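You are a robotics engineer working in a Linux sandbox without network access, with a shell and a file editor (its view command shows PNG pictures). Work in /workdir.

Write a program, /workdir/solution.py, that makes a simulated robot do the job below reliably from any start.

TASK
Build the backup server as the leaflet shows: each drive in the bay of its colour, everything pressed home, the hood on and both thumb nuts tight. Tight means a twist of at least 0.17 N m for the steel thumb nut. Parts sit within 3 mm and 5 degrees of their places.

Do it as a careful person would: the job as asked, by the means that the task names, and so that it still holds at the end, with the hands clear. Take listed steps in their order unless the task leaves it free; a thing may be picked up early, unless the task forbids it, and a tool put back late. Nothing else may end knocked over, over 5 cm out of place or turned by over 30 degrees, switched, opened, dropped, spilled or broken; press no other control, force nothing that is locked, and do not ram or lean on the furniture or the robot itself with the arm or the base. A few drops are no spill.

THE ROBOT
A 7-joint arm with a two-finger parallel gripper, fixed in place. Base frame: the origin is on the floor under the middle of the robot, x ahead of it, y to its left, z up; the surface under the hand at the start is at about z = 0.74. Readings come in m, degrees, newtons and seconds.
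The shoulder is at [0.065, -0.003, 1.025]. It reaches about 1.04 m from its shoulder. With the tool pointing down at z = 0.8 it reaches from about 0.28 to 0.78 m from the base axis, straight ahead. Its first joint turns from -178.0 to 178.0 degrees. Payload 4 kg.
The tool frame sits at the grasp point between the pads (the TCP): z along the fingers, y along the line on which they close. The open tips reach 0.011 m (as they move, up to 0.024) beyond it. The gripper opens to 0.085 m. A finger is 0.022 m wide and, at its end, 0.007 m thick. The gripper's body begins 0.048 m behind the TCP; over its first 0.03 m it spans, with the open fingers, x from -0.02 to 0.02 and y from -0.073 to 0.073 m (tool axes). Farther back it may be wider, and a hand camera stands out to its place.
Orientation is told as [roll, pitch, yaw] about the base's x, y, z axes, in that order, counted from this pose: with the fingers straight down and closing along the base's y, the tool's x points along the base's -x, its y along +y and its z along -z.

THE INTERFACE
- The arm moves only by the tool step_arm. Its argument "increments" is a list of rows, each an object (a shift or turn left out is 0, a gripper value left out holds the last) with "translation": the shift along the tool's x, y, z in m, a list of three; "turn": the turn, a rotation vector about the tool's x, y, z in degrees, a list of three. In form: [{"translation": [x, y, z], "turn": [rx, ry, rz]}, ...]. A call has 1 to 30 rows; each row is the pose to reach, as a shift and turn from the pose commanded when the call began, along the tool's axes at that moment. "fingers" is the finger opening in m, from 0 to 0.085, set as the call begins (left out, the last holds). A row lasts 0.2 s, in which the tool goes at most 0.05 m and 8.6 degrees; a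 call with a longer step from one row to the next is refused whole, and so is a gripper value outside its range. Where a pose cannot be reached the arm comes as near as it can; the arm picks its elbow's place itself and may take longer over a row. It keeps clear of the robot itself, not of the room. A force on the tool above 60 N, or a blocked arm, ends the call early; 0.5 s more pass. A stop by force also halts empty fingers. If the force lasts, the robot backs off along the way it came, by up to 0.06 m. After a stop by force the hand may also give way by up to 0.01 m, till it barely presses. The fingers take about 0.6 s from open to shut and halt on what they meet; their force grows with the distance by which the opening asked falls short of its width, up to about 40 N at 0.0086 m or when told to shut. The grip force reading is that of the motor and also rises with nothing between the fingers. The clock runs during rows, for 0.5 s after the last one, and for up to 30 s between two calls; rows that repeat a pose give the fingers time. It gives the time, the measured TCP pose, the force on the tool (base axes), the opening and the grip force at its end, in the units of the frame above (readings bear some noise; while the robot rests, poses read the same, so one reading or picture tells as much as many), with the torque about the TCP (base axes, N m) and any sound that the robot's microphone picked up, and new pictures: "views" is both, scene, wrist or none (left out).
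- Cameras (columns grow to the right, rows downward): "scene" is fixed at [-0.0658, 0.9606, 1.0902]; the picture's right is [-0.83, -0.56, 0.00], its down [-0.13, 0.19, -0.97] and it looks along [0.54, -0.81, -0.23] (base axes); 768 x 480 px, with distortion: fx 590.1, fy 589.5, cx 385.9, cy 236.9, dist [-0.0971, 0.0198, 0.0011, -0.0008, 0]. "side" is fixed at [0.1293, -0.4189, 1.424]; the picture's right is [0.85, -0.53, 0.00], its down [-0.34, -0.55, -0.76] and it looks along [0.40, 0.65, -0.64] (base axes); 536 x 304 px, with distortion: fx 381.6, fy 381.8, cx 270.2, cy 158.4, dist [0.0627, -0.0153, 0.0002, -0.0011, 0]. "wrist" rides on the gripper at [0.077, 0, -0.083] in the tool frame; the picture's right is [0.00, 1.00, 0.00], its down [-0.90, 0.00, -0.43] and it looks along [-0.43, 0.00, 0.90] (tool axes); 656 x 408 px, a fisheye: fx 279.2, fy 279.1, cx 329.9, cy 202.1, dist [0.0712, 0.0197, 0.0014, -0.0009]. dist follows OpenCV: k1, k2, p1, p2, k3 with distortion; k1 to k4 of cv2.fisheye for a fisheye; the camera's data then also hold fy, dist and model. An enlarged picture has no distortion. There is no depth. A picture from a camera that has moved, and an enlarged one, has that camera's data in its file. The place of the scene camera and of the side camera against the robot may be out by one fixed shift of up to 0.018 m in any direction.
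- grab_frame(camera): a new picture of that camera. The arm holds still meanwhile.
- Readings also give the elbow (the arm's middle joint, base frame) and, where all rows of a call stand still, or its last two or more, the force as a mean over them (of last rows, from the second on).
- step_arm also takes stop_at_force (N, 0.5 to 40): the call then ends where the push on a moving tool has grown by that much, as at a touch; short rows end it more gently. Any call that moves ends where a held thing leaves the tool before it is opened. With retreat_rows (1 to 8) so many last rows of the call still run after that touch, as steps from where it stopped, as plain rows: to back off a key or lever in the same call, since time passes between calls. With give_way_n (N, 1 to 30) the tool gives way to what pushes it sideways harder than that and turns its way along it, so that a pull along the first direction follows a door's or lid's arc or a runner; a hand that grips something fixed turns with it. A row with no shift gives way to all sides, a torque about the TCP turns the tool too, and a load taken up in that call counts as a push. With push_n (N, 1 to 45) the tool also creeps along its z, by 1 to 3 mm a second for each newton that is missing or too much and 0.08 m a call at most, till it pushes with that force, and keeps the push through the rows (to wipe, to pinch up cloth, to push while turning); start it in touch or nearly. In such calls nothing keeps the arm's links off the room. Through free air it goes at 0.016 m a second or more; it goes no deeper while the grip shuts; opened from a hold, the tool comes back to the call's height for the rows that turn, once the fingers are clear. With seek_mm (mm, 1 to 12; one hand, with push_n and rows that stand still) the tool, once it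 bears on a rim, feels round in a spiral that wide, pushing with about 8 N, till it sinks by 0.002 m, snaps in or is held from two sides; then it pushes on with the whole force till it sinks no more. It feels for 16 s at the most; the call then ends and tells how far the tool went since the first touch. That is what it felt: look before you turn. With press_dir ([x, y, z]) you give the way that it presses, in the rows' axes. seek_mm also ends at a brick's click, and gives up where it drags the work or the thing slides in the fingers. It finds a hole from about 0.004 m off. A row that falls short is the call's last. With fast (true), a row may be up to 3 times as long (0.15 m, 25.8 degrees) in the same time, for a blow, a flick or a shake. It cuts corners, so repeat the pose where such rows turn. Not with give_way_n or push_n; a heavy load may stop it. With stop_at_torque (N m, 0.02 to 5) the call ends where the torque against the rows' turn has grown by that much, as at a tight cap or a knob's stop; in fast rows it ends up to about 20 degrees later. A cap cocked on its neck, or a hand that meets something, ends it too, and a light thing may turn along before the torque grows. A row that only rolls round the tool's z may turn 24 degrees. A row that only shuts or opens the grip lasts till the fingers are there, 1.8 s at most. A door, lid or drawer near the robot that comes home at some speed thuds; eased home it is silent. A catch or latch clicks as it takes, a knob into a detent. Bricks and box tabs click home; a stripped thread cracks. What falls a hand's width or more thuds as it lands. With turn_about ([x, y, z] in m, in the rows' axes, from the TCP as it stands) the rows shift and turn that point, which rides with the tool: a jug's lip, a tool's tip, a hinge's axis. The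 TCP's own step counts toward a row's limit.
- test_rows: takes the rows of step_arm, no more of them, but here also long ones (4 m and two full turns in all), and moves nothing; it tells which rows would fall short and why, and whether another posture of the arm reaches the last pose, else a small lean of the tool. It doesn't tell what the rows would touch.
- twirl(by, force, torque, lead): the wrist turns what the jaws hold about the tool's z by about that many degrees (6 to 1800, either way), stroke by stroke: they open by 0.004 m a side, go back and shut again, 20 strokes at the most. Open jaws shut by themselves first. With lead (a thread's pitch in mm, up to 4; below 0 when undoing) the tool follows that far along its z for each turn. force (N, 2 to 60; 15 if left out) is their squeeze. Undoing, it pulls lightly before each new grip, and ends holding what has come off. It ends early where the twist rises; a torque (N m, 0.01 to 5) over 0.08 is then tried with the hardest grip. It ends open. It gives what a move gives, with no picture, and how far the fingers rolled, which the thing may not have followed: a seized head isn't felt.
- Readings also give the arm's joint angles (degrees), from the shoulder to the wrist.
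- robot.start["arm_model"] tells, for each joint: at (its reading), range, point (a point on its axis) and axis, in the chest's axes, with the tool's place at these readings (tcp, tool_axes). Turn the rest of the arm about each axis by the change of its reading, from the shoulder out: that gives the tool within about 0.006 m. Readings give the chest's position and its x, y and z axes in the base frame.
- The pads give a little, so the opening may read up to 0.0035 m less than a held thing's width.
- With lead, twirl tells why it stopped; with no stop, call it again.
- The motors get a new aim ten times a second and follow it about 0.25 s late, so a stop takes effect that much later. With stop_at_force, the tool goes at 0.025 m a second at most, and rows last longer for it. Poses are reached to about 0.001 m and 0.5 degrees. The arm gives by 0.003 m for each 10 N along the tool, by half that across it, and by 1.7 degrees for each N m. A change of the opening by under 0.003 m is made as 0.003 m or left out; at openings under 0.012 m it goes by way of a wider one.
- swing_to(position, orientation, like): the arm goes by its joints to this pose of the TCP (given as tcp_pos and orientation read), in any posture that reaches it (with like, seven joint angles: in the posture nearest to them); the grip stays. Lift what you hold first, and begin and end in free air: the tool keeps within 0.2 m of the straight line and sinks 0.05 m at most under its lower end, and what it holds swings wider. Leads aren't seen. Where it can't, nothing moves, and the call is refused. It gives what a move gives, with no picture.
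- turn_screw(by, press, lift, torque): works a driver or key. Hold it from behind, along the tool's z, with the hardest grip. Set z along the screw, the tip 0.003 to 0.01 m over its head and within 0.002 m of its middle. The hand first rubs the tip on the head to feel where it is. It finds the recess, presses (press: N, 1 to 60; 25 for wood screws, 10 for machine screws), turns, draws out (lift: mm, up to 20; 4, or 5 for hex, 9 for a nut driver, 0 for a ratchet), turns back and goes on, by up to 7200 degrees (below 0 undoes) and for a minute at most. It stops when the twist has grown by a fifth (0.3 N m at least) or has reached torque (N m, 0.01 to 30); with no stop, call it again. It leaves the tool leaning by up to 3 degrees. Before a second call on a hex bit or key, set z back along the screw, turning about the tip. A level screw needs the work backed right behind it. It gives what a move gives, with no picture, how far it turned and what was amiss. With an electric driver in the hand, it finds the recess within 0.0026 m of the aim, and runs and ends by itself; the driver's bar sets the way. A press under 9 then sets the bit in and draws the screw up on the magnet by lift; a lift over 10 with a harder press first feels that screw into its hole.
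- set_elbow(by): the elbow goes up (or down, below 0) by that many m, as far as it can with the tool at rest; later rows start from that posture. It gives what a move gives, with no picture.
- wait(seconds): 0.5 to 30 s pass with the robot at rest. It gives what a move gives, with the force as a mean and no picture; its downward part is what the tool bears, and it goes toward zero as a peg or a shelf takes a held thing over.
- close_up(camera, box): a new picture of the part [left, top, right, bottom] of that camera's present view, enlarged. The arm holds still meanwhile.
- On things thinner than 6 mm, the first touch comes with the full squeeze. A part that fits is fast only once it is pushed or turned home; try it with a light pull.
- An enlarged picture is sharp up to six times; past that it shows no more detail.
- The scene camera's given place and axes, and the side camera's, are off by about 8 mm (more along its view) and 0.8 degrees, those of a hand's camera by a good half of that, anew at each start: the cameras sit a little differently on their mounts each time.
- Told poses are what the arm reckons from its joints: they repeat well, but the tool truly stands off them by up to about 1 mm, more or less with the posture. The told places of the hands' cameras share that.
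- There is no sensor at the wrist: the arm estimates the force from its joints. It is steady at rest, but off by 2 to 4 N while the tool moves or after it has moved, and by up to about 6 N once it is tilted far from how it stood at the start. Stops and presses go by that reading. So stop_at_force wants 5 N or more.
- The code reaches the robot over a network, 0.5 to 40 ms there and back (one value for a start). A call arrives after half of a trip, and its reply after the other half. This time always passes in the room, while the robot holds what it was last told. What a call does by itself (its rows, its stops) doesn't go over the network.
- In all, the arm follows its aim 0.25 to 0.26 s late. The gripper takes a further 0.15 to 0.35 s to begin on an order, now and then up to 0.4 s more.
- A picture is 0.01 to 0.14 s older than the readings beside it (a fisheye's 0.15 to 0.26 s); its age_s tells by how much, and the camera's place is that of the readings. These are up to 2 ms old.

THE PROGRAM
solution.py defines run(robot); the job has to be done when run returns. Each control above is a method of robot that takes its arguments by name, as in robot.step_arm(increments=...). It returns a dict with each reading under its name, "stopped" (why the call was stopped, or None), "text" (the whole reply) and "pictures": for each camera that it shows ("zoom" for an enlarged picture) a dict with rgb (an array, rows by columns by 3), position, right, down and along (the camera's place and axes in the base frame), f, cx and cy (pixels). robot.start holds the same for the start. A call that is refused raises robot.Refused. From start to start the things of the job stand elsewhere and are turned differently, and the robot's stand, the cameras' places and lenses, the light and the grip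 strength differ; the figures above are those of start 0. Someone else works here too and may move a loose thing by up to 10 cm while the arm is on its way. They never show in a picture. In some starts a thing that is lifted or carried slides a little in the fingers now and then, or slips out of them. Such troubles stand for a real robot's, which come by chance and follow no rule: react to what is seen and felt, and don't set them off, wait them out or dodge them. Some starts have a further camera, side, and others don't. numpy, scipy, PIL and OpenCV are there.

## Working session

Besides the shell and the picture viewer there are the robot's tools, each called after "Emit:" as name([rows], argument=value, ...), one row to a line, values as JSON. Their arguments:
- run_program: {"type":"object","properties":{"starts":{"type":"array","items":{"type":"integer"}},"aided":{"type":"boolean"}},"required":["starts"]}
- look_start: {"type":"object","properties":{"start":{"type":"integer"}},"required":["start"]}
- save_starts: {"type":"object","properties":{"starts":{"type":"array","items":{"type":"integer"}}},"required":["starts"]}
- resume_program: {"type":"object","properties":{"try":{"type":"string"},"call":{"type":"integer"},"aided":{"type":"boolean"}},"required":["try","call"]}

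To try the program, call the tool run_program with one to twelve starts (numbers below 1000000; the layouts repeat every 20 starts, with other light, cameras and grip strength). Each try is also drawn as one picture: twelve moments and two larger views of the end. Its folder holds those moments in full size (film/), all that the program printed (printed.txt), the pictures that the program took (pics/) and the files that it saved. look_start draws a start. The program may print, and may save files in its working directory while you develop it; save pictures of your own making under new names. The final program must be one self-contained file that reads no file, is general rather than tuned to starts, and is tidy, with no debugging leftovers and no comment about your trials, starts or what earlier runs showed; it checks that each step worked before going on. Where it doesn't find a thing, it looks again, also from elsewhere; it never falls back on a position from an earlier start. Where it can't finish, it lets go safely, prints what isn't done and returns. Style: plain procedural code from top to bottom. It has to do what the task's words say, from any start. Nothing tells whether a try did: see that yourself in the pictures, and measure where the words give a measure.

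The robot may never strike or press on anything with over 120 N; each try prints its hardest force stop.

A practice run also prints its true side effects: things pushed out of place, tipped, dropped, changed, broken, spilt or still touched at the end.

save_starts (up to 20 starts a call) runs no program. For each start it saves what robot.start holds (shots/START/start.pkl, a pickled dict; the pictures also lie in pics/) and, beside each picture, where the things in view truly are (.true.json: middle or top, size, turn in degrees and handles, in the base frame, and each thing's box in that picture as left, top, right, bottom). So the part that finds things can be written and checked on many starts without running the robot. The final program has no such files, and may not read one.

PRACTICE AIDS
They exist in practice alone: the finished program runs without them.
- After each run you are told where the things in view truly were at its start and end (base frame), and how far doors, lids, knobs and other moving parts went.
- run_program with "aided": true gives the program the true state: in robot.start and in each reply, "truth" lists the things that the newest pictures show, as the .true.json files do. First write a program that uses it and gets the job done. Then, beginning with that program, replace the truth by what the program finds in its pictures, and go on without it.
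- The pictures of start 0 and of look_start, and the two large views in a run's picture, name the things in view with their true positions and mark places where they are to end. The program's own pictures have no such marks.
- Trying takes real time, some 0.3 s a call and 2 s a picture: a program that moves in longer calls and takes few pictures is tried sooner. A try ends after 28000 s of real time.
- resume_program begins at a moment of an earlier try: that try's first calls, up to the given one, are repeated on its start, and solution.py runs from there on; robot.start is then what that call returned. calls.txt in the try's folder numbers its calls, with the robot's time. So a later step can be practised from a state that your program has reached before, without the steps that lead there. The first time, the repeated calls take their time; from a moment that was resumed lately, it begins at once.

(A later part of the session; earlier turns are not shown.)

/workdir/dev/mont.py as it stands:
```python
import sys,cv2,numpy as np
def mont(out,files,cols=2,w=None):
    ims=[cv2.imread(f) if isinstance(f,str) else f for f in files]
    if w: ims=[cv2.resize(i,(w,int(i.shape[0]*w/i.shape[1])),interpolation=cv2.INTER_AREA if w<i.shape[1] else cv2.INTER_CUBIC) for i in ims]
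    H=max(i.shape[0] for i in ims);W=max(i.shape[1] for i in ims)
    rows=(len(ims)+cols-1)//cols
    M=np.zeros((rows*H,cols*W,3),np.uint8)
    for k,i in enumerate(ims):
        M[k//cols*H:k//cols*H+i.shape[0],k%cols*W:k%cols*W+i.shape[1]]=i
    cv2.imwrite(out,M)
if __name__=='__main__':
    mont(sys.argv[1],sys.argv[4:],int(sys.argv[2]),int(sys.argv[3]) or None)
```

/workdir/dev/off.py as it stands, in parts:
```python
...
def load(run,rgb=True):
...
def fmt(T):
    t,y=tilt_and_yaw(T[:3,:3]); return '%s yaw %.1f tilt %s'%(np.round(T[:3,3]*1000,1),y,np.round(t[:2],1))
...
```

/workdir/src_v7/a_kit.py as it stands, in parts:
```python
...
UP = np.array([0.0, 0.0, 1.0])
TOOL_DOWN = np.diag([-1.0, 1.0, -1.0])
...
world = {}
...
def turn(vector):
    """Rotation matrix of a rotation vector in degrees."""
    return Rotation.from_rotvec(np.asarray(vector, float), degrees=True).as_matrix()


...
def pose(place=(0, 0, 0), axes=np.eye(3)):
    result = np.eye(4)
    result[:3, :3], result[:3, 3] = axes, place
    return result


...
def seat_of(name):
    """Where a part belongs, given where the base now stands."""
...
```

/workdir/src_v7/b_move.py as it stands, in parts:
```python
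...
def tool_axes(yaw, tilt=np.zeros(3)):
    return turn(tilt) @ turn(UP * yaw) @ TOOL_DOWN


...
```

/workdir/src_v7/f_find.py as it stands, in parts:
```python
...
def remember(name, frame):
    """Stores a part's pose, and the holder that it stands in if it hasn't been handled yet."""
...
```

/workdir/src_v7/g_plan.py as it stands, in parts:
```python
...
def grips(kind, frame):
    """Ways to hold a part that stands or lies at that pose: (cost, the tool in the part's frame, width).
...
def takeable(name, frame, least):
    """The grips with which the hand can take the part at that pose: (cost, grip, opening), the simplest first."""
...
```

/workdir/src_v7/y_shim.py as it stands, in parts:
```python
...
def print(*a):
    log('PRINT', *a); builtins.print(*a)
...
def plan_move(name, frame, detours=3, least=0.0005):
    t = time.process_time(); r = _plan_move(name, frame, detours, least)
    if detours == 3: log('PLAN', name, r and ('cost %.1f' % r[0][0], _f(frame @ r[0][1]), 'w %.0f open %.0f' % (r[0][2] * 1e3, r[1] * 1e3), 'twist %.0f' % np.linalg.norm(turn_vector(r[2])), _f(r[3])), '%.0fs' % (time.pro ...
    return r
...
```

Emit:
run_program(starts=[140,141,142,143,144,145,146,147,148,149])

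```text
start 140: the program ran to its end; ended at 1567 s after 454 calls; force stops 0; side effects: none; picture: runs/042_start140/film.png
truly, at the start (base frame, m): cooling fan middle [0.382, 0.218, 0.778], turned -86.0 degrees; dust filter middle [0.4, -0.035, 0.785], turned -90.0 degrees; clear server hood middle [0.53, 0.513, 0.825], turned -90.0 degrees; memory module middle [0.385, 0.45, 0.763], turned -90.0 degrees; memory module middle [0.335, 0.45, 0.763], turned -90.0 degrees; heat sink middle [0.417, 0.537, 0.764], turned -14.0 degrees; boot stick middle [0.4, -0.105, 0.77], turned -90.0 degrees; red disk drive middle [0.545, 0.003, 0.798], turned -90.0 degrees; orange disk drive middle [0.545, -0.138, 0.798], turned -90.0 degrees; yellow disk drive middle [0.545, -0.091, 0.798], turned -90.0 degrees; green disk drive middle [0.545, 0.05, 0.798], turned -90.0 degrees; blue disk drive middle [0.545, -0.044, 0.798], turned -90.0 degrees; steel thumb nut middle [0.394, 0.276, 0.755], turned -66.0 degrees; steel thumb nut middle [0.462, -0.033, 0.755], turned -135.0 degrees; duster middle [0.677, -0.292, 0.756], its own corners [[0.803, -0.213, 0.741], [0.716, -0.273, 0.74], [0.614, -0.359, 0.741], [0.739, -0.329, 0.758]], 27% lying open; server leaflet middle [0.744, 0.197, 0.873], turned -93.0 degrees
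truly, at the end (base frame, m): cooling fan middle [0.382, 0.218, 0.778], turned -86.0 degrees; dust filter middle [0.4, -0.035, 0.785], turned -90.0 degrees; clear server hood middle [0.53, 0.513, 0.825], turned -90.0 degrees; memory module middle [0.452, 0.282, 0.793], turned -89.0 degrees; memory module middle [0.479, 0.282, 0.793], turned -91.0 degrees; heat sink middle [0.417, 0.537, 0.764], turned -14.0 degrees; boot stick middle [0.443, 0.161, 0.785], turned -177.0 degrees; red disk drive middle [0.545, 0.003, 0.798], turned -90.0 degrees; orange disk drive middle [0.545, -0.138, 0.798], turned -90.0 degrees; yellow disk drive middle [0.545, -0.091, 0.798], turned -90.0 degrees; green disk drive middle [0.545, 0.05, 0.798], turned -90.0 degrees; blue disk drive middle [0.545, -0.044, 0.798], turned -90.0 degrees; steel thumb nut middle [0.394, 0.276, 0.755], turned -66.0 degrees; steel thumb nut middle [0.462, -0.033, 0.755], turned -135.0 degrees; duster middle [0.677, -0.292, 0.756], its own corners [[0.803, -0.213, 0.741], [0.716, -0.273, 0.74], [0.614, -0.359, 0.741], [0.739, -0.329, 0.758]], 27% lying open
Not done: boot stick, heat sink, fan, filter, blue drive, green drive, yellow drive, orange drive, red drive, hood, near nut, far nut.

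start 141: the program ran to its end; ended at 1365 s after 428 calls; force stops 0; side effects: none; picture: runs/042_start141/film.png
truly, at the start (base frame, m): cooling fan middle [0.564, -0.086, 0.778], turned -34.0 degrees; dust filter middle [0.5, -0.135, 0.785], turned -90.0 degrees; clear server hood middle [0.63, 0.413, 0.825], turned -90.0 degrees; memory module middle [0.485, 0.35, 0.763], turned -90.0 degrees; memory module middle [0.435, 0.35, 0.763], turned -90.0 degrees; heat sink middle [0.506, 0.464, 0.764], turned -64.0 degrees; boot stick middle [0.5, -0.205, 0.77], turned -90.0 degrees; red disk drive middle [0.645, -0.097, 0.798], turned -90.0 degrees; orange disk drive middle [0.645, -0.238, 0.798], turned -90.0 degrees; yellow disk drive middle [0.645, -0.191, 0.798], turned -90.0 degrees; green disk drive middle [0.645, -0.05, 0.798], turned -90.0 degrees; blue disk drive middle [0.645, -0.144, 0.798], turned -90.0 degrees; steel thumb nut middle [0.384, 0.11, 0.749], turned -41.0 degrees; steel thumb nut middle [0.442, 0.035, 0.755], turned 100.0 degrees
truly, at the end (base frame, m): cooling fan middle [0.628, 0.06, 0.808], turned -90.0 degrees; dust filter middle [0.628, 0.029, 0.815], turned -90.0 degrees; clear server hood middle [0.61, 0.13, 0.839], turned -90.0 degrees; memory module middle [0.579, 0.182, 0.793], turned -90.0 degrees; memory module middle [0.552, 0.182, 0.793], turned -90.0 degrees; heat sink middle [0.565, 0.1, 0.794], turned -90.0 degrees; boot stick middle [0.56, 0.04, 0.8], turned -90.0 degrees; red disk drive middle [0.638, 0.228, 0.828], turned -90.0 degrees; orange disk drive middle [0.638, 0.195, 0.828], turned -90.0 degrees; yellow disk drive middle [0.638, 0.162, 0.828], turned -90.0 degrees; green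 disk drive middle [0.638, 0.129, 0.828], turned -90.0 degrees; blue disk drive middle [0.638, 0.096, 0.828], turned -90.0 degrees; steel thumb nut middle [0.671, 0.024, 0.896], turned -31.0 degrees; steel thumb nut middle [0.549, 0.236, 0.896], turned 85.0 degrees; server base middle [0.61, 0.13, 0.823], turned -90.0 degrees; server leaflet middle [0.873, 0.158, 0.873], turned -88.0 degrees
The server is built.

start 142: the program ran to its end; ended at 1348 s after 430 calls; force stops 0; side effects: none; picture: runs/042_start142/film.png
truly, at the start (base frame, m): cooling fan middle [0.399, 0.132, 0.778], turned 4.0 degrees; dust filter middle [0.45, 0.015, 0.785], turned -90.0 degrees; clear server hood middle [0.58, 0.563, 0.825], turned -90.0 degrees; memory module middle [0.435, 0.5, 0.763], turned -90.0 degrees; memory module middle [0.385, 0.5, 0.763], turned -90.0 degrees; heat sink middle [0.42, 0.61, 0.764], turned -90.0 degrees; boot stick middle [0.45, -0.055, 0.77], turned -90.0 degrees; red disk drive middle [0.595, 0.053, 0.798], turned -90.0 degrees; orange disk drive middle [0.595, -0.088, 0.798], turned -90.0 degrees; yellow disk drive middle [0.595, -0.041, 0.798], turned -90.0 degrees; green disk drive middle [0.595, 0.1, 0.798], turned -90.0 degrees; blue disk drive middle [0.595, 0.006, 0.798], turned -90.0 degrees; steel thumb nut middle [0.347, 0.368, 0.755], turned 28.0 degrees; steel thumb nut middle [0.515, 0.052, 0.755], turned 37.0 degrees; blue work board middle [0.51, 0.28, 0.753], turned -90.0 degrees; server base middle [0.56, 0.28, 0.823], turned -90.0 degrees
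truly, at the end (base frame, m): cooling fan middle [0.578, 0.21, 0.808], turned -90.0 degrees; dust filter middle [0.578, 0.179, 0.816], turned -91.0 degrees; clear server hood middle [0.56, 0.28, 0.839], turned -90.0 degrees; memory module middle [0.502, 0.332, 0.793], turned -89.0 degrees; memory module middle [0.529, 0.332, 0.793], turned -90.0 degrees; heat sink middle [0.515, 0.25, 0.794], turned -90.0 degrees; boot stick middle [0.51, 0.19, 0.8], turned -90.0 degrees; red disk drive middle [0.588, 0.378, 0.828], turned -90.0 degrees; orange disk drive middle [0.588, 0.345, 0.828], turned -90.0 degrees; yellow disk drive middle [0.588, 0.312, 0.828], turned -90.0 degrees; green disk drive middle [0.588, 0.279, 0.828], turned -90.0 degrees; blue disk drive middle [0.588, 0.246, 0.828], turned -90.0 degrees; steel thumb nut middle [0.621, 0.174, 0.896], turned 16.0 degrees; steel thumb nut middle [0.499, 0.386, 0.896], turned 6.0 degrees; server base middle [0.56, 0.28, 0.823], turned -90.0 degrees; server leaflet middle [0.825, 0.31, 0.873], turned -103.0 degrees
The server is built.

start 143: the program ran to its end; ended at 1376 s after 432 calls; force stops 0; side effects: none; picture: runs/042_start143/film.png
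truly, at the start (base frame, m): cooling fan middle [0.402, 0.122, 0.778], turned 36.0 degrees; dust filter middle [0.45, -0.035, 0.785], turned -90.0 degrees; clear server hood middle [0.615, 0.546, 0.825], turned -175.0 degrees; memory module middle [0.435, 0.45, 0.763], turned -90.0 degrees; memory module middle [0.385, 0.45, 0.763], turned -90.0 degrees; heat sink middle [0.427, 0.524, 0.764], turned -101.0 degrees; boot stick middle [0.45, -0.105, 0.77], turned -90.0 degrees; red disk drive middle [0.595, 0.003, 0.798], turned -90.0 degrees; orange disk drive middle [0.595, -0.138, 0.798], turned -90.0 degrees; yellow disk drive middle [0.595, -0.091, 0.798], turned -90.0 degrees; green disk drive middle [0.595, 0.05, 0.798], turned -90.0 degrees; blue disk drive middle [0.595, -0.044, 0.798], turned -90.0 degrees; steel thumb nut middle [0.33, 0.365, 0.747], turned -170.0 degrees; steel thumb nut middle [0.446, 0.201, 0.755], turned -43.0 degrees
truly, at the end (base frame, m): cooling fan middle [0.578, 0.16, 0.808], turned 90.0 degrees; dust filter middle [0.578, 0.129, 0.815], turned -90.0 degrees; clear server hood middle [0.56, 0.23, 0.839], turned -90.0 degrees; memory module middle [0.502, 0.282, 0.793], turned -90.0 degrees; memory module middle [0.529, 0.282, 0.793], turned -91.0 degrees; heat sink middle [0.515, 0.2, 0.794], turned -90.0 degrees; boot stick middle [0.51, 0.14, 0.8], turned -90.0 degrees; red disk drive middle [0.588, 0.328, 0.828], turned -90.0 degrees; orange disk drive middle [0.588, 0.295, 0.828], turned -90.0 degrees; yellow disk drive middle [0.588, 0.262, 0.828], turned -90.0 degrees; green disk drive middle [0.588, 0.229, 0.828], turned -90.0 degrees; blue disk drive middle [0.588, 0.196, 0.828], turned -90.0 degrees; steel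 thumb nut middle [0.621, 0.124, 0.896], turned 168.0 degrees; steel thumb nut middle [0.499, 0.336, 0.896], turned -82.0 degrees; server leaflet middle [0.816, 0.193, 0.873], turned -97.0 degrees; server base middle [0.56, 0.23, 0.823], turned -90.0 degrees
The server is built.

start 144: the program ran to its end; ended at 1331 s after 421 calls; force stops 0; side effects: none; picture: runs/042_start144/film.png
truly, at the start (base frame, m): cooling fan middle [0.389, 0.172, 0.778], turned 161.0 degrees; dust filter middle [0.45, 0.015, 0.785], turned -90.0 degrees; clear server hood middle [0.58, 0.563, 0.825], turned -90.0 degrees; memory module middle [0.435, 0.5, 0.763], turned -90.0 degrees; memory module middle [0.385, 0.5, 0.763], turned -90.0 degrees; heat sink middle [0.456, 0.603, 0.764], turned -101.0 degrees; boot stick middle [0.45, -0.055, 0.77], turned -90.0 degrees; red disk drive middle [0.595, 0.053, 0.798], turned -90.0 degrees; orange disk drive middle [0.595, -0.088, 0.798], turned -90.0 degrees; yellow disk drive middle [0.595, -0.041, 0.798], turned -90.0 degrees; green disk drive middle [0.595, 0.1, 0.798], turned -90.0 degrees; blue disk drive middle [0.595, 0.006, 0.798], turned -90.0 degrees; steel thumb nut middle [0.332, 0.534, 0.747], turned -25.0 degrees; steel thumb nut middle [0.507, 0.061, 0.755], turned 44.0 degrees; blue work board middle [0.51, 0.28, 0.753], turned -90.0 degrees; server base middle [0.56, 0.28, 0.823], turned -90.0 degrees
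truly, at the end (base frame, m): cooling fan middle [0.578, 0.21, 0.808], turned 91.0 degrees; dust filter middle [0.578, 0.179, 0.816], turned -90.0 degrees; clear server hood middle [0.56, 0.28, 0.839], turned -90.0 degrees; memory module middle [0.502, 0.332, 0.793], turned -90.0 degrees; memory module middle [0.529, 0.332, 0.793], turned -90.0 degrees; heat sink middle [0.515, 0.25, 0.794], turned -90.0 degrees; boot stick middle [0.51, 0.19, 0.8], turned -90.0 degrees; red disk drive middle [0.588, 0.378, 0.828], turned -90.0 degrees; orange disk drive middle [0.588, 0.345, 0.828], turned -90.0 degrees; yellow disk drive middle [0.588, 0.312, 0.828], turned -90.0 degrees; green disk drive middle [0.588, 0.279, 0.828], turned -90.0 degrees; blue disk drive middle [0.588, 0.246, 0.828], turned -90.0 degrees; steel thumb nut middle [0.621, 0.174, 0.896], turned -35.0 degrees; steel thumb nut middle [0.499, 0.386, 0.896], turned 24.0 degrees; server leaflet middle [0.797, 0.264, 0.873], turned -94.0 degrees; server base middle [0.56, 0.28, 0.823], turned -90.0 degrees
The server is built.

start 145: the program ran to its end; ended at 1388 s after 428 calls; force stops 0; side effects: none; picture: runs/042_start145/film.png
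truly, at the start (base frame, m): cooling fan middle [0.505, 0.168, 0.778], turned 83.0 degrees; dust filter middle [0.45, 0.065, 0.785], turned -90.0 degrees; clear server hood middle [0.58, 0.613, 0.825], turned -90.0 degrees; memory module middle [0.435, 0.55, 0.763], turned -90.0 degrees; memory module middle [0.385, 0.55, 0.763], turned -90.0 degrees; heat sink middle [0.423, 0.45, 0.764], turned 75.0 degrees; boot stick middle [0.45, -0.005, 0.77], turned -90.0 degrees; red disk drive middle [0.595, 0.103, 0.798], turned -90.0 degrees; orange disk drive middle [0.595, -0.038, 0.798], turned -90.0 degrees; yellow disk drive middle [0.595, 0.009, 0.798], turned -90.0 degrees; green disk drive middle [0.595, 0.15, 0.798], turned -90.0 degrees; blue disk drive middle [0.595, 0.056, 0.798], turned -90.0 degrees; steel thumb nut middle [0.335, 0.277, 0.749], turned 149.0 degrees; steel thumb nut middle [0.411, 0.248, 0.755], turned 38.0 degrees; duster middle [0.727, -0.192, 0.756], its own corners [[0.853, -0.113, 0.741], [0.766, -0.173, 0.74], [0.664, -0.259, 0.741], [0.79, -0.229, 0.758]], 27% lying open; server leaflet middle [0.795, 0.235, 0.873], turned -91.0 degrees
truly, at the end (base frame, m): cooling fan middle [0.578, 0.26, 0.808], turned 90.0 degrees; dust filter middle [0.578, 0.229, 0.816], turned -90.0 degrees; clear server hood middle [0.56, 0.33, 0.839], turned -90.0 degrees; memory module middle [0.529, 0.382, 0.793], turned -90.0 degrees; memory module middle [0.502, 0.382, 0.793], turned -89.0 degrees; heat sink middle [0.515, 0.3, 0.794], turned 90.0 degrees; boot stick middle [0.51, 0.24, 0.8], turned -90.0 degrees; red disk drive middle [0.588, 0.428, 0.828], turned -90.0 degrees; orange disk drive middle [0.588, 0.395, 0.828], turned -90.0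 degrees; yellow disk drive middle [0.588, 0.362, 0.828], turned -90.0 degrees; green disk drive middle [0.588, 0.329, 0.828], turned -90.0 degrees; blue disk drive middle [0.588, 0.296, 0.828], turned -90.0 degrees; steel thumb nut middle [0.621, 0.224, 0.896], turned 71.0 degrees; steel thumb nut middle [0.499, 0.436, 0.896], turned 22.0 degrees; server leaflet middle [0.795, 0.235, 0.873], turned -91.0 degrees; server base middle [0.56, 0.33, 0.823], turned -90.0 degrees
The server is built.

start 146: the program ran to its end; ended at 1506 s after 479 calls; force stops 0; side effects: none; picture: runs/042_start146/film.png
truly, at the start (base frame, m): cooling fan middle [0.46, 0.093, 0.778], turned 164.0 degrees; dust filter middle [0.5, -0.035, 0.785], turned -90.0 degrees; clear server hood middle [0.584, 0.538, 0.825], turned 88.0 degrees; memory module middle [0.485, 0.45, 0.763], turned -90.0 degrees; memory module middle [0.435, 0.45, 0.763], turned -90.0 degrees; heat sink middle [0.47, 0.56, 0.764], turned -90.0 degrees; boot stick middle [0.5, -0.105, 0.77], turned -90.0 degrees; red disk drive middle [0.645, 0.003, 0.798], turned -90.0 degrees; orange disk drive middle [0.645, -0.138, 0.798], turned -90.0 degrees; yellow disk drive middle [0.645, -0.091, 0.798], turned -90.0 degrees; green disk drive middle [0.645, 0.05, 0.798], turned -90.0 degrees; blue disk drive middle [0.645, -0.044, 0.798], turned -90.0 degrees; steel thumb nut middle [0.384, 0.187, 0.749], turned 154.0 degrees; steel thumb nut middle [0.442, 0.229, 0.755], turned -80.0 degrees; blue work board middle [0.56, 0.23, 0.753], turned -90.0 degrees; server base middle [0.61, 0.23, 0.823], turned -90.0 degrees
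truly, at the end (base frame, m): cooling fan middle [0.628, 0.16, 0.808], turned 90.0 degrees; dust filter middle [0.628, 0.129, 0.815], turned -90.0 degrees; clear server hood middle [0.61, 0.23, 0.839], turned 90.0 degrees; memory module middle [0.552, 0.282, 0.793], turned -90.0 degrees; memory module middle [0.579, 0.282, 0.793], turned -89.0 degrees; heat sink middle [0.565, 0.2, 0.794], turned -90.0 degrees; boot stick middle [0.56, 0.14, 0.8], turned -90.0 degrees; red disk drive middle [0.638, 0.328, 0.828], turned -90.0 degrees; orange disk drive middle [0.638, 0.295, 0.828], turned -90.0 degrees; yellow disk drive middle [0.638, 0.262, 0.828], turned -90.0 degrees; green disk drive middle [0.638, 0.229, 0.828], turned -90.0 degrees; blue disk drive middle [0.638, 0.196, 0.828], turned -90.0 degrees; steel thumb nut middle [0.671, 0.124, 0.896], turned 144.0 degrees; steel thumb nut middle [0.549, 0.336, 0.896], turned -168.0 degrees; server leaflet middle [0.874, 0.229, 0.873], turned -78.0 degrees; server base middle [0.61, 0.23, 0.823], turned -90.0 degrees
The server is built.

start 147: the program ran to its end; ended at 1307 s after 413 calls; force stops 0; side effects: none; picture: runs/042_start147/film.png
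truly, at the start (base frame, m): cooling fan middle [0.339, 0.097, 0.778], turned 28.0 degrees; dust filter middle [0.4, 0.015, 0.785], turned -90.0 degrees; clear server hood middle [0.53, 0.563, 0.825], turned -90.0 degrees; memory module middle [0.385, 0.5, 0.763], turned -90.0 degrees; memory module middle [0.335, 0.5, 0.763], turned -90.0 degrees; heat sink middle [0.392, 0.584, 0.764], turned 50.0 degrees; boot stick middle [0.4, -0.055, 0.77], turned -90.0 degrees; red disk drive middle [0.545, 0.053, 0.798], turned -90.0 degrees; orange disk drive middle [0.545, -0.088, 0.798], turned -90.0 degrees; yellow disk drive middle [0.545, -0.041, 0.798], turned -90.0 degrees; green disk drive middle [0.545, 0.1, 0.798], turned -90.0 degrees; blue disk drive middle [0.545, 0.006, 0.798], turned -90.0 degrees; steel thumb nut middle [0.312, 0.275, 0.755], turned 158.0 degrees; steel thumb nut middle [0.333, 0.168, 0.755], turned -143.0 degrees; blue work board middle [0.46, 0.28, 0.753], turned -90.0 degrees; server base middle [0.51, 0.28, 0.823], turned -90.0 degrees
truly, at the end (base frame, m): cooling fan middle [0.528, 0.21, 0.808], turned 90.0 degrees; dust filter middle [0.528, 0.179, 0.816], turned -89.0 degrees; clear server hood middle [0.51, 0.28, 0.839], turned -90.0 degrees; memory module middle [0.452, 0.332, 0.793], turned -90.0 degrees; memory module middle [0.479, 0.332, 0.793], turned -90.0 degrees; heat sink middle [0.465, 0.25, 0.794], turned 90.0 degrees; boot stick middle [0.46, 0.19, 0.8], turned -90.0 degrees; red disk drive middle [0.538, 0.378, 0.828], turned -90.0 degrees; orange disk drive middle [0.538, 0.345, 0.828], turned -90.0 degrees; yellow disk drive middle [0.538, 0.312, 0.828], turned -90.0 degrees; green disk drive middle [0.538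, 0.279, 0.828], turned -89.0 degrees; blue disk drive middle [0.538, 0.246, 0.828], turned -90.0 degrees; steel thumb nut middle [0.449, 0.386, 0.896], turned 147.0 degrees; steel thumb nut middle [0.571, 0.174, 0.896], turned -162.0 degrees; server base middle [0.51, 0.28, 0.823], turned -90.0 degrees; server leaflet middle [0.774, 0.276, 0.873], turned -101.0 degrees
The server is built.

start 148: the program ran to its end; ended at 1413 s after 448 calls; force stops 0; side effects: none; picture: runs/042_start148/film.png
truly, at the start (base frame, m): cooling fan middle [0.386, 0.182, 0.778], turned -154.0 degrees; dust filter middle [0.45, -0.035, 0.785], turned -90.0 degrees; clear server hood middle [0.58, 0.513, 0.825], turned -90.0 degrees; memory module middle [0.435, 0.45, 0.763], turned -90.0 degrees; memory module middle [0.385, 0.45, 0.763], turned -90.0 degrees; heat sink middle [0.441, 0.521, 0.764], turned 12.0 degrees; boot stick middle [0.45, -0.105, 0.77], turned -90.0 degrees; red disk drive middle [0.595, 0.003, 0.798], turned -90.0 degrees; orange disk drive middle [0.595, -0.138, 0.798], turned -90.0 degrees; yellow disk drive middle [0.595, -0.091, 0.798], turned -90.0 degrees; green disk drive middle [0.595, 0.05, 0.798], turned -90.0 degrees; blue disk drive middle [0.595, -0.044, 0.798], turned -90.0 degrees; steel thumb nut middle [0.358, 0.532, 0.755], turned -109.0 degrees; steel thumb nut middle [0.506, 0.071, 0.755], turned -42.0 degrees; duster middle [0.727, -0.292, 0.756], its own corners [[0.853, -0.213, 0.741], [0.766, -0.273, 0.74], [0.664, -0.359, 0.741], [0.789, -0.329, 0.758]], 27% lying open; server base middle [0.56, 0.23, 0.823], turned -90.0 degrees
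truly, at the end (base frame, m): cooling fan middle [0.578, 0.16, 0.808], turned -90.0 degrees; dust filter middle [0.578, 0.129, 0.815], turned -90.0 degrees; clear server hood middle [0.56, 0.23, 0.839], turned -90.0 degrees; memory module middle [0.502, 0.282, 0.793], turned -90.0 degrees; memory module middle [0.529, 0.282, 0.793], turned -90.0 degrees; heat sink middle [0.515, 0.2, 0.794], turned -90.0 degrees; boot stick middle [0.51, 0.14, 0.8], turned -90.0 degrees; red disk drive middle [0.589, 0.328, 0.828], turned -90.0 degrees; orange disk drive middle [0.588, 0.295, 0.828], turned -90.0 degrees; yellow disk drive middle [0.588, 0.262, 0.828], turned -90.0 degrees; green disk drive middle [0.588, 0.229, 0.828], turned -90.0 degrees; blue disk drive middle [0.588, 0.196, 0.828], turned -90.0 degrees; steel thumb nut middle [0.621, 0.124, 0.896], turned -133.0 degrees; steel thumb nut middle [0.5, 0.336, 0.896], turned -46.0 degrees; server base middle [0.56, 0.23, 0.823], turned -90.0 degrees; server leaflet middle [0.817, 0.227, 0.873], turned -97.0 degrees
The server is built.

start 149: the program ran to its end; ended at 2106 s after 719 calls; force stops 0; side effects: none; picture: runs/042_start149/film.png
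truly, at the start (base frame, m): cooling fan middle [0.583, 0.172, 0.778], turned -163.0 degrees; dust filter middle [0.6, 0.015, 0.785], turned -90.0 degrees; clear server hood middle [0.74, 0.61, 0.825], turned -175.0 degrees; memory module middle [0.585, 0.5, 0.763], turned -90.0 degrees; memory module middle [0.535, 0.5, 0.763], turned -90.0 degrees; heat sink middle [0.57, 0.61, 0.764], turned -90.0 degrees; boot stick middle [0.6, -0.055, 0.77], turned -90.0 degrees; red disk drive middle [0.745, 0.053, 0.798], turned -90.0 degrees; orange disk drive middle [0.745, -0.088, 0.798], turned -90.0 degrees; yellow disk drive middle [0.745, -0.041, 0.798], turned -90.0 degrees; green disk drive middle [0.745, 0.1, 0.798], turned -90.0 degrees; blue disk drive middle [0.745, 0.006, 0.798], turned -90.0 degrees; steel thumb nut middle [0.52, 0.292, 0.755], turned 51.0 degrees; steel thumb nut middle [0.65, 0.051, 0.755], turned -36.0 degrees
truly, at the end (base frame, m): cooling fan middle [0.728, 0.21, 0.808], turned -90.0 degrees; dust filter middle [0.728, 0.179, 0.816], turned -90.0 degrees; clear server hood middle [0.71, 0.28, 0.839], turned -90.0 degrees; memory module middle [0.679, 0.332, 0.793], turned -90.0 degrees; memory module middle [0.652, 0.332, 0.793], turned -89.0 degrees; heat sink middle [0.665, 0.25, 0.794], turned -90.0 degrees; boot stick middle [0.66, 0.19, 0.8], turned -90.0 degrees; red disk drive middle [0.738, 0.378, 0.828], turned -90.0 degrees; orange disk drive middle [0.738, 0.345, 0.828], turned -90.0 degrees; yellow disk drive middle [0.738, 0.312, 0.828], turned -89.0 degrees; green disk drive middle [0.738, 0.279, 0.828], turned -90.0 degrees; blue disk drive middle [0.738, 0.246, 0.828], turned -90.0 degrees; steel thumb nut middle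 [0.649, 0.386, 0.896], turned 49.0 degrees; steel thumb nut middle [0.771, 0.174, 0.896], turned -4.0 degrees; server base middle [0.71, 0.28, 0.823], turned -90.0 degrees; server leaflet middle [0.972, 0.243, 0.873], turned -89.0 degrees
The server is built.
```

```bash
cd /workdir; cmp solution.py sol_042.py && echo same; ls runs/042_start140; ls runs/042_start140/pics | wc -l; head -3 runs/042_start140/calls.txt | cut -c1-250; sed -n '88,175p' runs/042_start140/calls.txt | cut -c1-170
```

```text
same
calls.txt
film
film.png
pics
printed.txt
solution.py
386
1 2.5 s step_arm
2 10.6 s swing_to
3 12.9 s step_arm
88 235.1 s close_up
89 240.0 s step_arm
90 240.0 s close_up
91 242.7 s step_arm
92 242.7 s close_up
93 246.0 s step_arm
94 247.6 s step_arm
95 253.3 s step_arm
96 253.3 s close_up
97 255.8 s step_arm
98 257.1 s step_arm
99 259.0 s step_arm
100 261.9 s step_arm
101 263.2 s step_arm
102 264.6 s step_arm
103 266.9 s step_arm
104 270.5 s step_arm
105 270.5 s close_up
106 273.2 s step_arm
107 273.2 s close_up
108 277.4 s step_arm
109 277.4 s close_up
110 280.6 s step_arm
111 280.6 s close_up
112 284.2 s step_arm
113 284.2 s close_up
114 288.2 s step_arm
115 288.2 s close_up
116 322.5 s step_arm
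117 322.5 s close_up
118 324.7 s step_arm
119 324.7 s close_up
120 326.9 s step_arm
121 326.9 s close_up
122 329.1 s step_arm
123 329.1 s close_up
124 331.2 s step_arm
125 331.2 s close_up
126 333.6 s step_arm
127 333.6 s close_up
128 336.4 s step_arm
129 336.4 s close_up
130 339.2 s step_arm
131 339.2 s close_up
132 341.7 s step_arm
133 348.3 s swing_to
134 351.5 s step_arm
135 351.5 s close_up
136 386.2 s step_arm
137 386.2 s close_up
138 388.9 s step_arm
139 388.9 s close_up
140 423.4 s step_arm
141 423.4 s close_up
142 426.2 s step_arm
143 426.2 s close_up
144 428.3 s step_arm
145 428.3 s close_up
146 430.9 s step_arm
147 431.0 s close_up
148 433.1 s step_arm
149 433.1 s close_up
150 435.3 s step_arm
151 435.3 s close_up
152 437.7 s step_arm
153 437.7 s close_up
154 440.5 s step_arm
155 440.5 s close_up
156 443.2 s step_arm
157 443.3 s close_up
158 446.0 s step_arm
159 452.6 s swing_to
160 455.7 s step_arm
161 455.7 s close_up
162 488.9 s step_arm
163 489.6 s swing_to
164 492.2 s step_arm
165 492.2 s close_up
166 495.4 s step_arm
167 495.4 s close_up
168 529.3 s step_arm
169 529.3 s close_up
170 531.5 s step_arm
171 531.5 s close_up
172 533.7 s step_arm
173 533.7 s close_up
174 535.8 s step_arm
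175 535.9 s close_up
```

View /workdir/runs/042_start140/film.png

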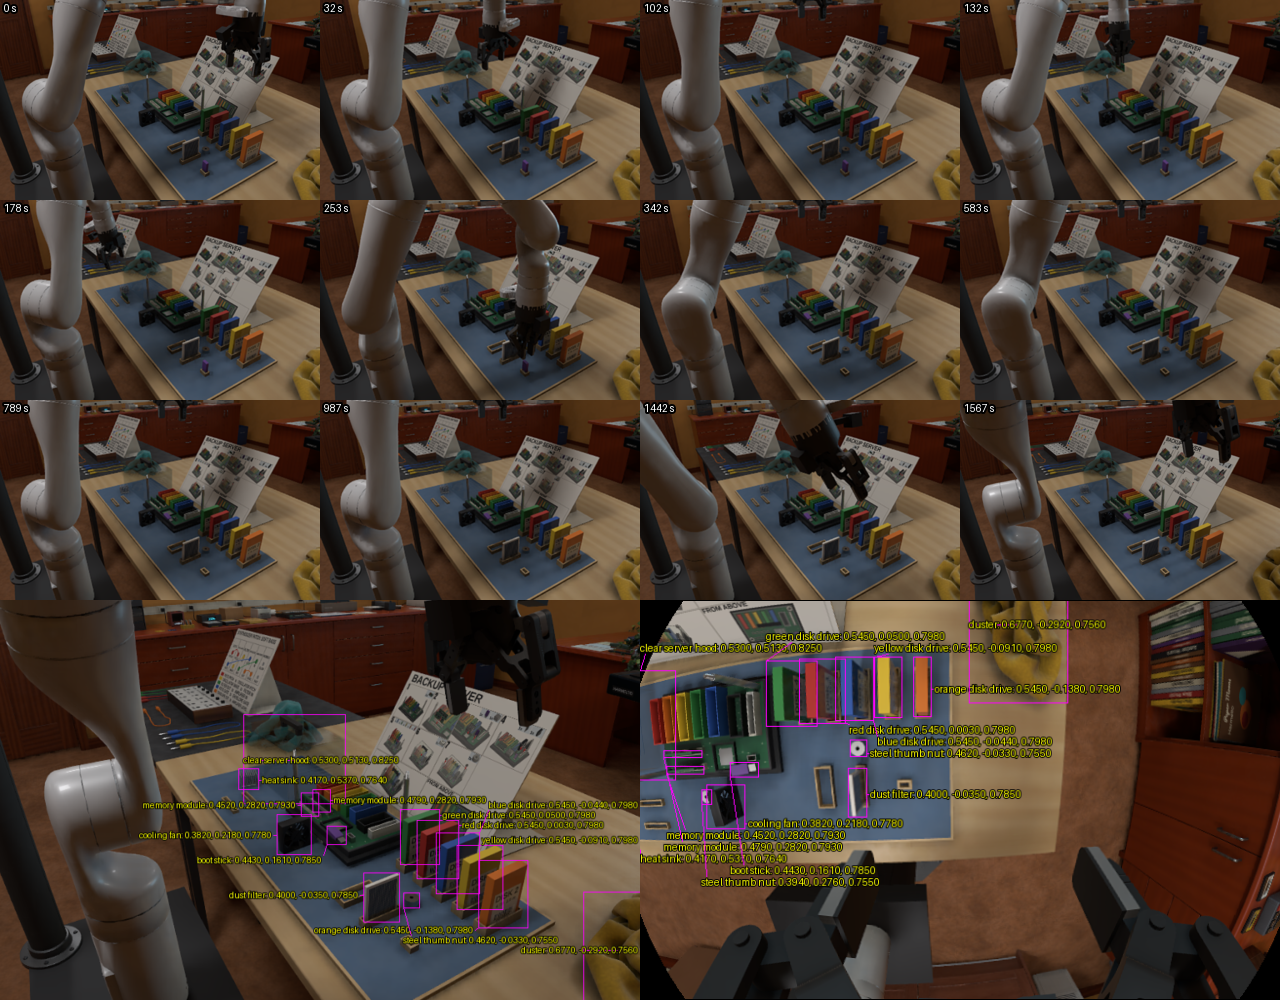

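```bash
cd /workdir; cat dev/pics.py; ls runs/042_start140/pics | sed -n '60,80p'; python dev/pics.py 042_start140 400 96 105 107 109 111 113 115 137; cat dev/p3.py; cat dev/off.py
```

```text
import sys,glob,os
sys.path.insert(0,'/workdir/dev')
from mont import mont
run=sys.argv[1]; want=[int(a) for a in sys.argv[3:]]
calls=[int(l.split()[0]) for l in open('runs/'+run+'/calls.txt') if 'close_up' in l]
fs=sorted(glob.glob('runs/'+run+'/pics/*zoom.png'),key=lambda f:int(os.path.basename(f).split('_')[0]))
d=dict(zip(calls,fs)); print([d[c] for c in want])
mont('v/m.png',[d[c] for c in want],3,int(sys.argv[2]))
108_zoom.png
110_zoom.json
110_zoom.png
113_zoom.json
113_zoom.png
115_zoom.json
115_zoom.png
120_zoom.json
120_zoom.png
130_zoom.json
130_zoom.png
132_zoom.json
132_zoom.png
134_zoom.json
134_zoom.png
136_zoom.json
136_zoom.png
139_zoom.json
139_zoom.png
141_zoom.json
141_zoom.png
['runs/042_start140/pics/120_zoom.png', 'runs/042_start140/pics/130_zoom.png', 'runs/042_start140/pics/132_zoom.png', 'runs/042_start140/pics/134_zoom.png', 'runs/042_start140/pics/136_zoom.png', 'runs/042_start140/pics/139_zoom.png', 'runs/042_start140/pics/141_zoom.png', 'runs/042_start140/pics/166_zoom.png']
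exec(open('/workdir/dev/r1.py').read().split("if __name__")[0])
F=pickle.load(open('v/fits.pkl','rb'))
for a in sys.argv[1:]:
    run,call,name=a.split(':'); views,place=case('runs/'+run,int(call))
    if a not in F: F[a]=recognise(views,name,place)[0]; pickle.dump(F,open('v/fits.pkl','wb'))
    fr=F[a]; t=time.time(); world['parts'][name]['pose']=fr
    n=len(list(grips(world['parts'][name]['kind'],fr))); o=takeable(name,fr,-.0045); m=plan_move(name,fr) or plan_move(name,fr,least=-.0045)
    print(a,fmt(inverse(world['base'])@fr),'grips',n,'takeable',len(o),m and ('cost %.1f w %.0f'%(m[0][0],m[0][2]*1e3),fmt(fr@m[0][1]@pose(axes=TOOL_DOWN)),m[3] is not None and fmt(m[3])),'%.0fs'%(time.time()-t))
import glob,pickle,json,cv2,numpy as np,time,sys,os
for f in sorted(glob.glob('/workdir/src/[a-m]_*.py')): exec(compile(open(f).read(),f,'exec'))
sys.path.insert(0,'/workdir/dev')
from mont import mont
def load(run,rgb=True):
    d=pickle.load(open(run+'/views.pkl','rb')); V=d['views']
    fs=sorted(glob.glob(run+'/pics/*zoom.png'),key=lambda f:int(os.path.basename(f).split('_')[0]))
    fs=fs[-len(V):] if len(fs)>len(V) else fs
    for v,f in zip(V,fs):
        v['file']=f
        if rgb: v['rgb']=cv2.imread(f)[:,:,::-1].copy()
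    world.clear()
    world.update(mount=d.get('mount'),mount_error=np.zeros(6),base=None,board=None,stands=[],surveys=0,snapped=False,shoulder=np.array([.06,0,1.025]),links=[.4208,.3143,.3095],reach=0.717,opening=.085,
        reading={'grip_width':.085},parts={name: dict(kind=kind, colour=colour, pose=None, home=False,handled=False,fast=False,looks=0,presses=0,misses=0,refused=[],checked=np.zeros(3)) for name, kind, colour in STEPS})
    return V
def pic(v):
    if 'rgb' not in v: v['rgb']=cv2.imread(v['file'])[:,:,::-1].copy()
    return v
def restore(v):
    for p in v['state']['parts'].values(): p.setdefault('misses',0)
    world.update(pickle.loads(pickle.dumps(v['state']))); world['tool']=v['tool']; world['reading']={'grip_width':v['opening']}
def truths(V):
    T={}
    for v in V:
        for t in v['truth'] or []: T[(t['name'],tuple(t.get('centre',())))]=t
    return list(T.values())
def draw(v,frame,edges,cover=(),col=(0,255,255),im=None,sc=1,all=False):
    if im is None: im=cv2.resize(np.clip(v['rgb'][:,:,::-1]*1.5,0,255).astype(np.uint8),None,fx=sc,fy=sc,interpolation=cv2.INTER_CUBIC)
    e=edges if all else edges[in_sight(v,frame,edges,cover)]
    for a,b in project(v,carry(frame,e[:,:2])):
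        cv2.line(im,tuple(((a+.5)*sc*16-8).astype(int)),tuple(((b+.5)*sc*16-8).astype(int)),col,1,cv2.LINE_AA,4)
    return im
def fmt(T):
    t,y=tilt_and_yaw(T[:3,:3]); return '%s yaw %.1f tilt %s'%(np.round(T[:3,3]*1000,1),y,np.round(t[:2],1))
NAMES={'cooling fan':'fan','dust filter':'filter','clear server hood':'hood','memory module':'memory','heat sink':'sink','boot stick':'stick','steel thumb nut':'nut'}
def kind_of(t): return 'drive' if 'disk drive' in t['name'] else NAMES.get(t['name'])
def tpose(t):
    k=kind_of(t); c=np.array(t['centre'],float)
    if k=='hood': c[2]+=0.0705
    return pose(c,turn(UP*(t['yaw']+90)))
```

View /workdir/v/m.png

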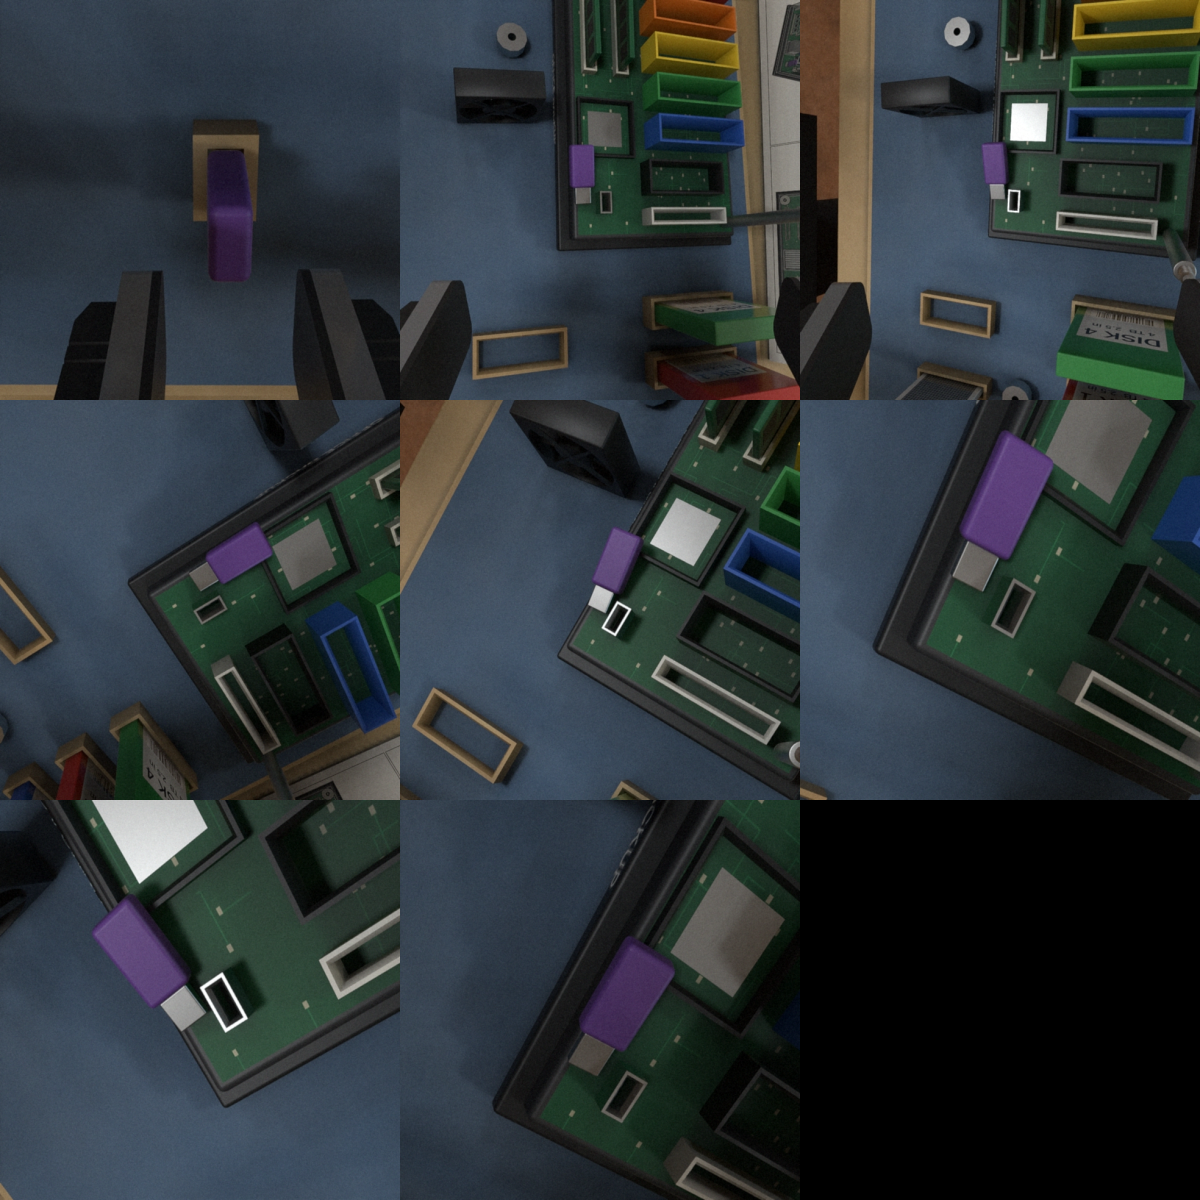

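```bash
cd /workdir; cat > dev/p4.py <<'EOF'
exec(open('/workdir/dev/off.py').read())
load('runs/041_start130',False)
def setup():
    world['base']=pose((.51,.23,.748)); world['board']=pose((.46,.23,.748)); world['stands']=[]
    world['tool']=pose((.45,.15,1.0),tool_axes(180))
    P={'fan':((0.382, 0.218, 0.778),-86),'filter':((0.4, -0.035, 0.785),-90),'hood':((0.53, 0.513, 0.8955),-90),'heat sink':((0.417, 0.537, 0.764),-14),
     'red drive':((0.545, 0.003, 0.798),-90),'orange drive':((0.545, -0.138, 0.798),-90),'yellow drive':((0.545, -0.091, 0.798),-90),'green drive':((0.545, 0.05, 0.798),-90),'blue drive':((0.545, -0.044, 0.798),-90),
     'near nut':((0.394, 0.276, 0.755),-66),'far nut':((0.462, -0.033, 0.755),-135),'boot stick':((0.4, -0.105, 0.77),-90)}
    for n,(p,y) in P.items(): remember(n,pose(p,turn(UP*(y+90))))
    for n in ('far memory','near memory'): world['parts'][n].update(home=True,pose=seat_of(n))
setup()
name='boot stick'
fr=pose((.443,.161,.785),turn(UP*-3)@turn([13,0,0])@np.array([[0,1,0],[0,0,1],[1,0,0.]]))
print(fr.round(3)); world['parts'][name]['pose']=fr; world['parts'][name]['handled']=True
for least in (0.0005,-0.0045):
    o=takeable(name,fr,least); print(least,len(list(grips('stick',fr))),len(o))
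    for c,g,op in o[:12]: print('  %.1f w%.0f'%(c,g[2]*1e3),fmt(fr@g[1]@pose(axes=TOOL_DOWN)))
    t=time.time(); m=plan_move(name,fr,least=least); print(m and (m[0][2],m[3] is not None and fmt(m[3])),time.time()-t)
EOF
python dev/p4.py
```

```text
[[-0.012  0.999  0.051  0.443]
 [-0.225 -0.052  0.973  0.161]
 [ 0.974  0.     0.225  0.785]
 [ 0.     0.     0.     1.   ]]
0.0005 150 9
  2.4 w44 [442.8 157.1 807.2] yaw 177.0 tilt [13.  -0.7]
  2.4 w44 [440.7 157.2 808.4] yaw 176.2 tilt [12.5 -7.7]
  2.6 w44 [444.9 157.  808.4] yaw 177.8 tilt [13.3  6.4]
  2.8 w44 [442.8 156.6 807.2] yaw 177.0 tilt [13.  -0.7]
  2.8 w44 [440.4 156.8 808.4] yaw 176.2 tilt [12.5 -7.7]
  3.0 w44 [445.1 156.6 808.4] yaw 177.8 tilt [13.3  6.4]
  3.2 w44 [442.8 156.2 807.2] yaw 177.0 tilt [13.  -0.7]
  3.2 w44 [440.2 156.4 808.4] yaw 176.2 tilt [12.5 -7.7]
  3.4 w44 [445.3 156.1 808.4] yaw 177.8 tilt [13.3  6.4]
None 11.182806015014648
-0.0045 150 48
  1.7 w18 [443.  161.7 804.7] yaw -93.0 tilt [-2.   0.1]
  1.8 w18 [443.  161.7 804.7] yaw 87.0 tilt [-2.   0.1]
  2.1 w18 [443.  161.8 806.6] yaw -93.0 tilt [-2.   0.1]
  2.2 w18 [443.  161.8 806.6] yaw 87.0 tilt [-2.   0.1]
  2.4 w44 [442.8 157.1 807.2] yaw 177.0 tilt [13.  -0.7]
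  2.4 w44 [440.7 157.2 808.4] yaw 176.2 tilt [12.5 -7.7]
  2.5 w18 [443.  161.8 808.4] yaw -93.0 tilt [-2.   0.1]
  2.6 w44 [444.9 157.  808.4] yaw 177.8 tilt [13.3  6.4]
  2.6 w18 [443.  161.8 808.4] yaw 87.0 tilt [-2.   0.1]
  2.8 w44 [442.8 156.6 807.2] yaw 177.0 tilt [13.  -0.7]
  2.8 w44 [440.4 156.8 808.4] yaw 176.2 tilt [12.5 -7.7]
  3.0 w44 [445.1 156.6 808.4] yaw 177.8 tilt [13.3  6.4]
None 15.817709922790527
```

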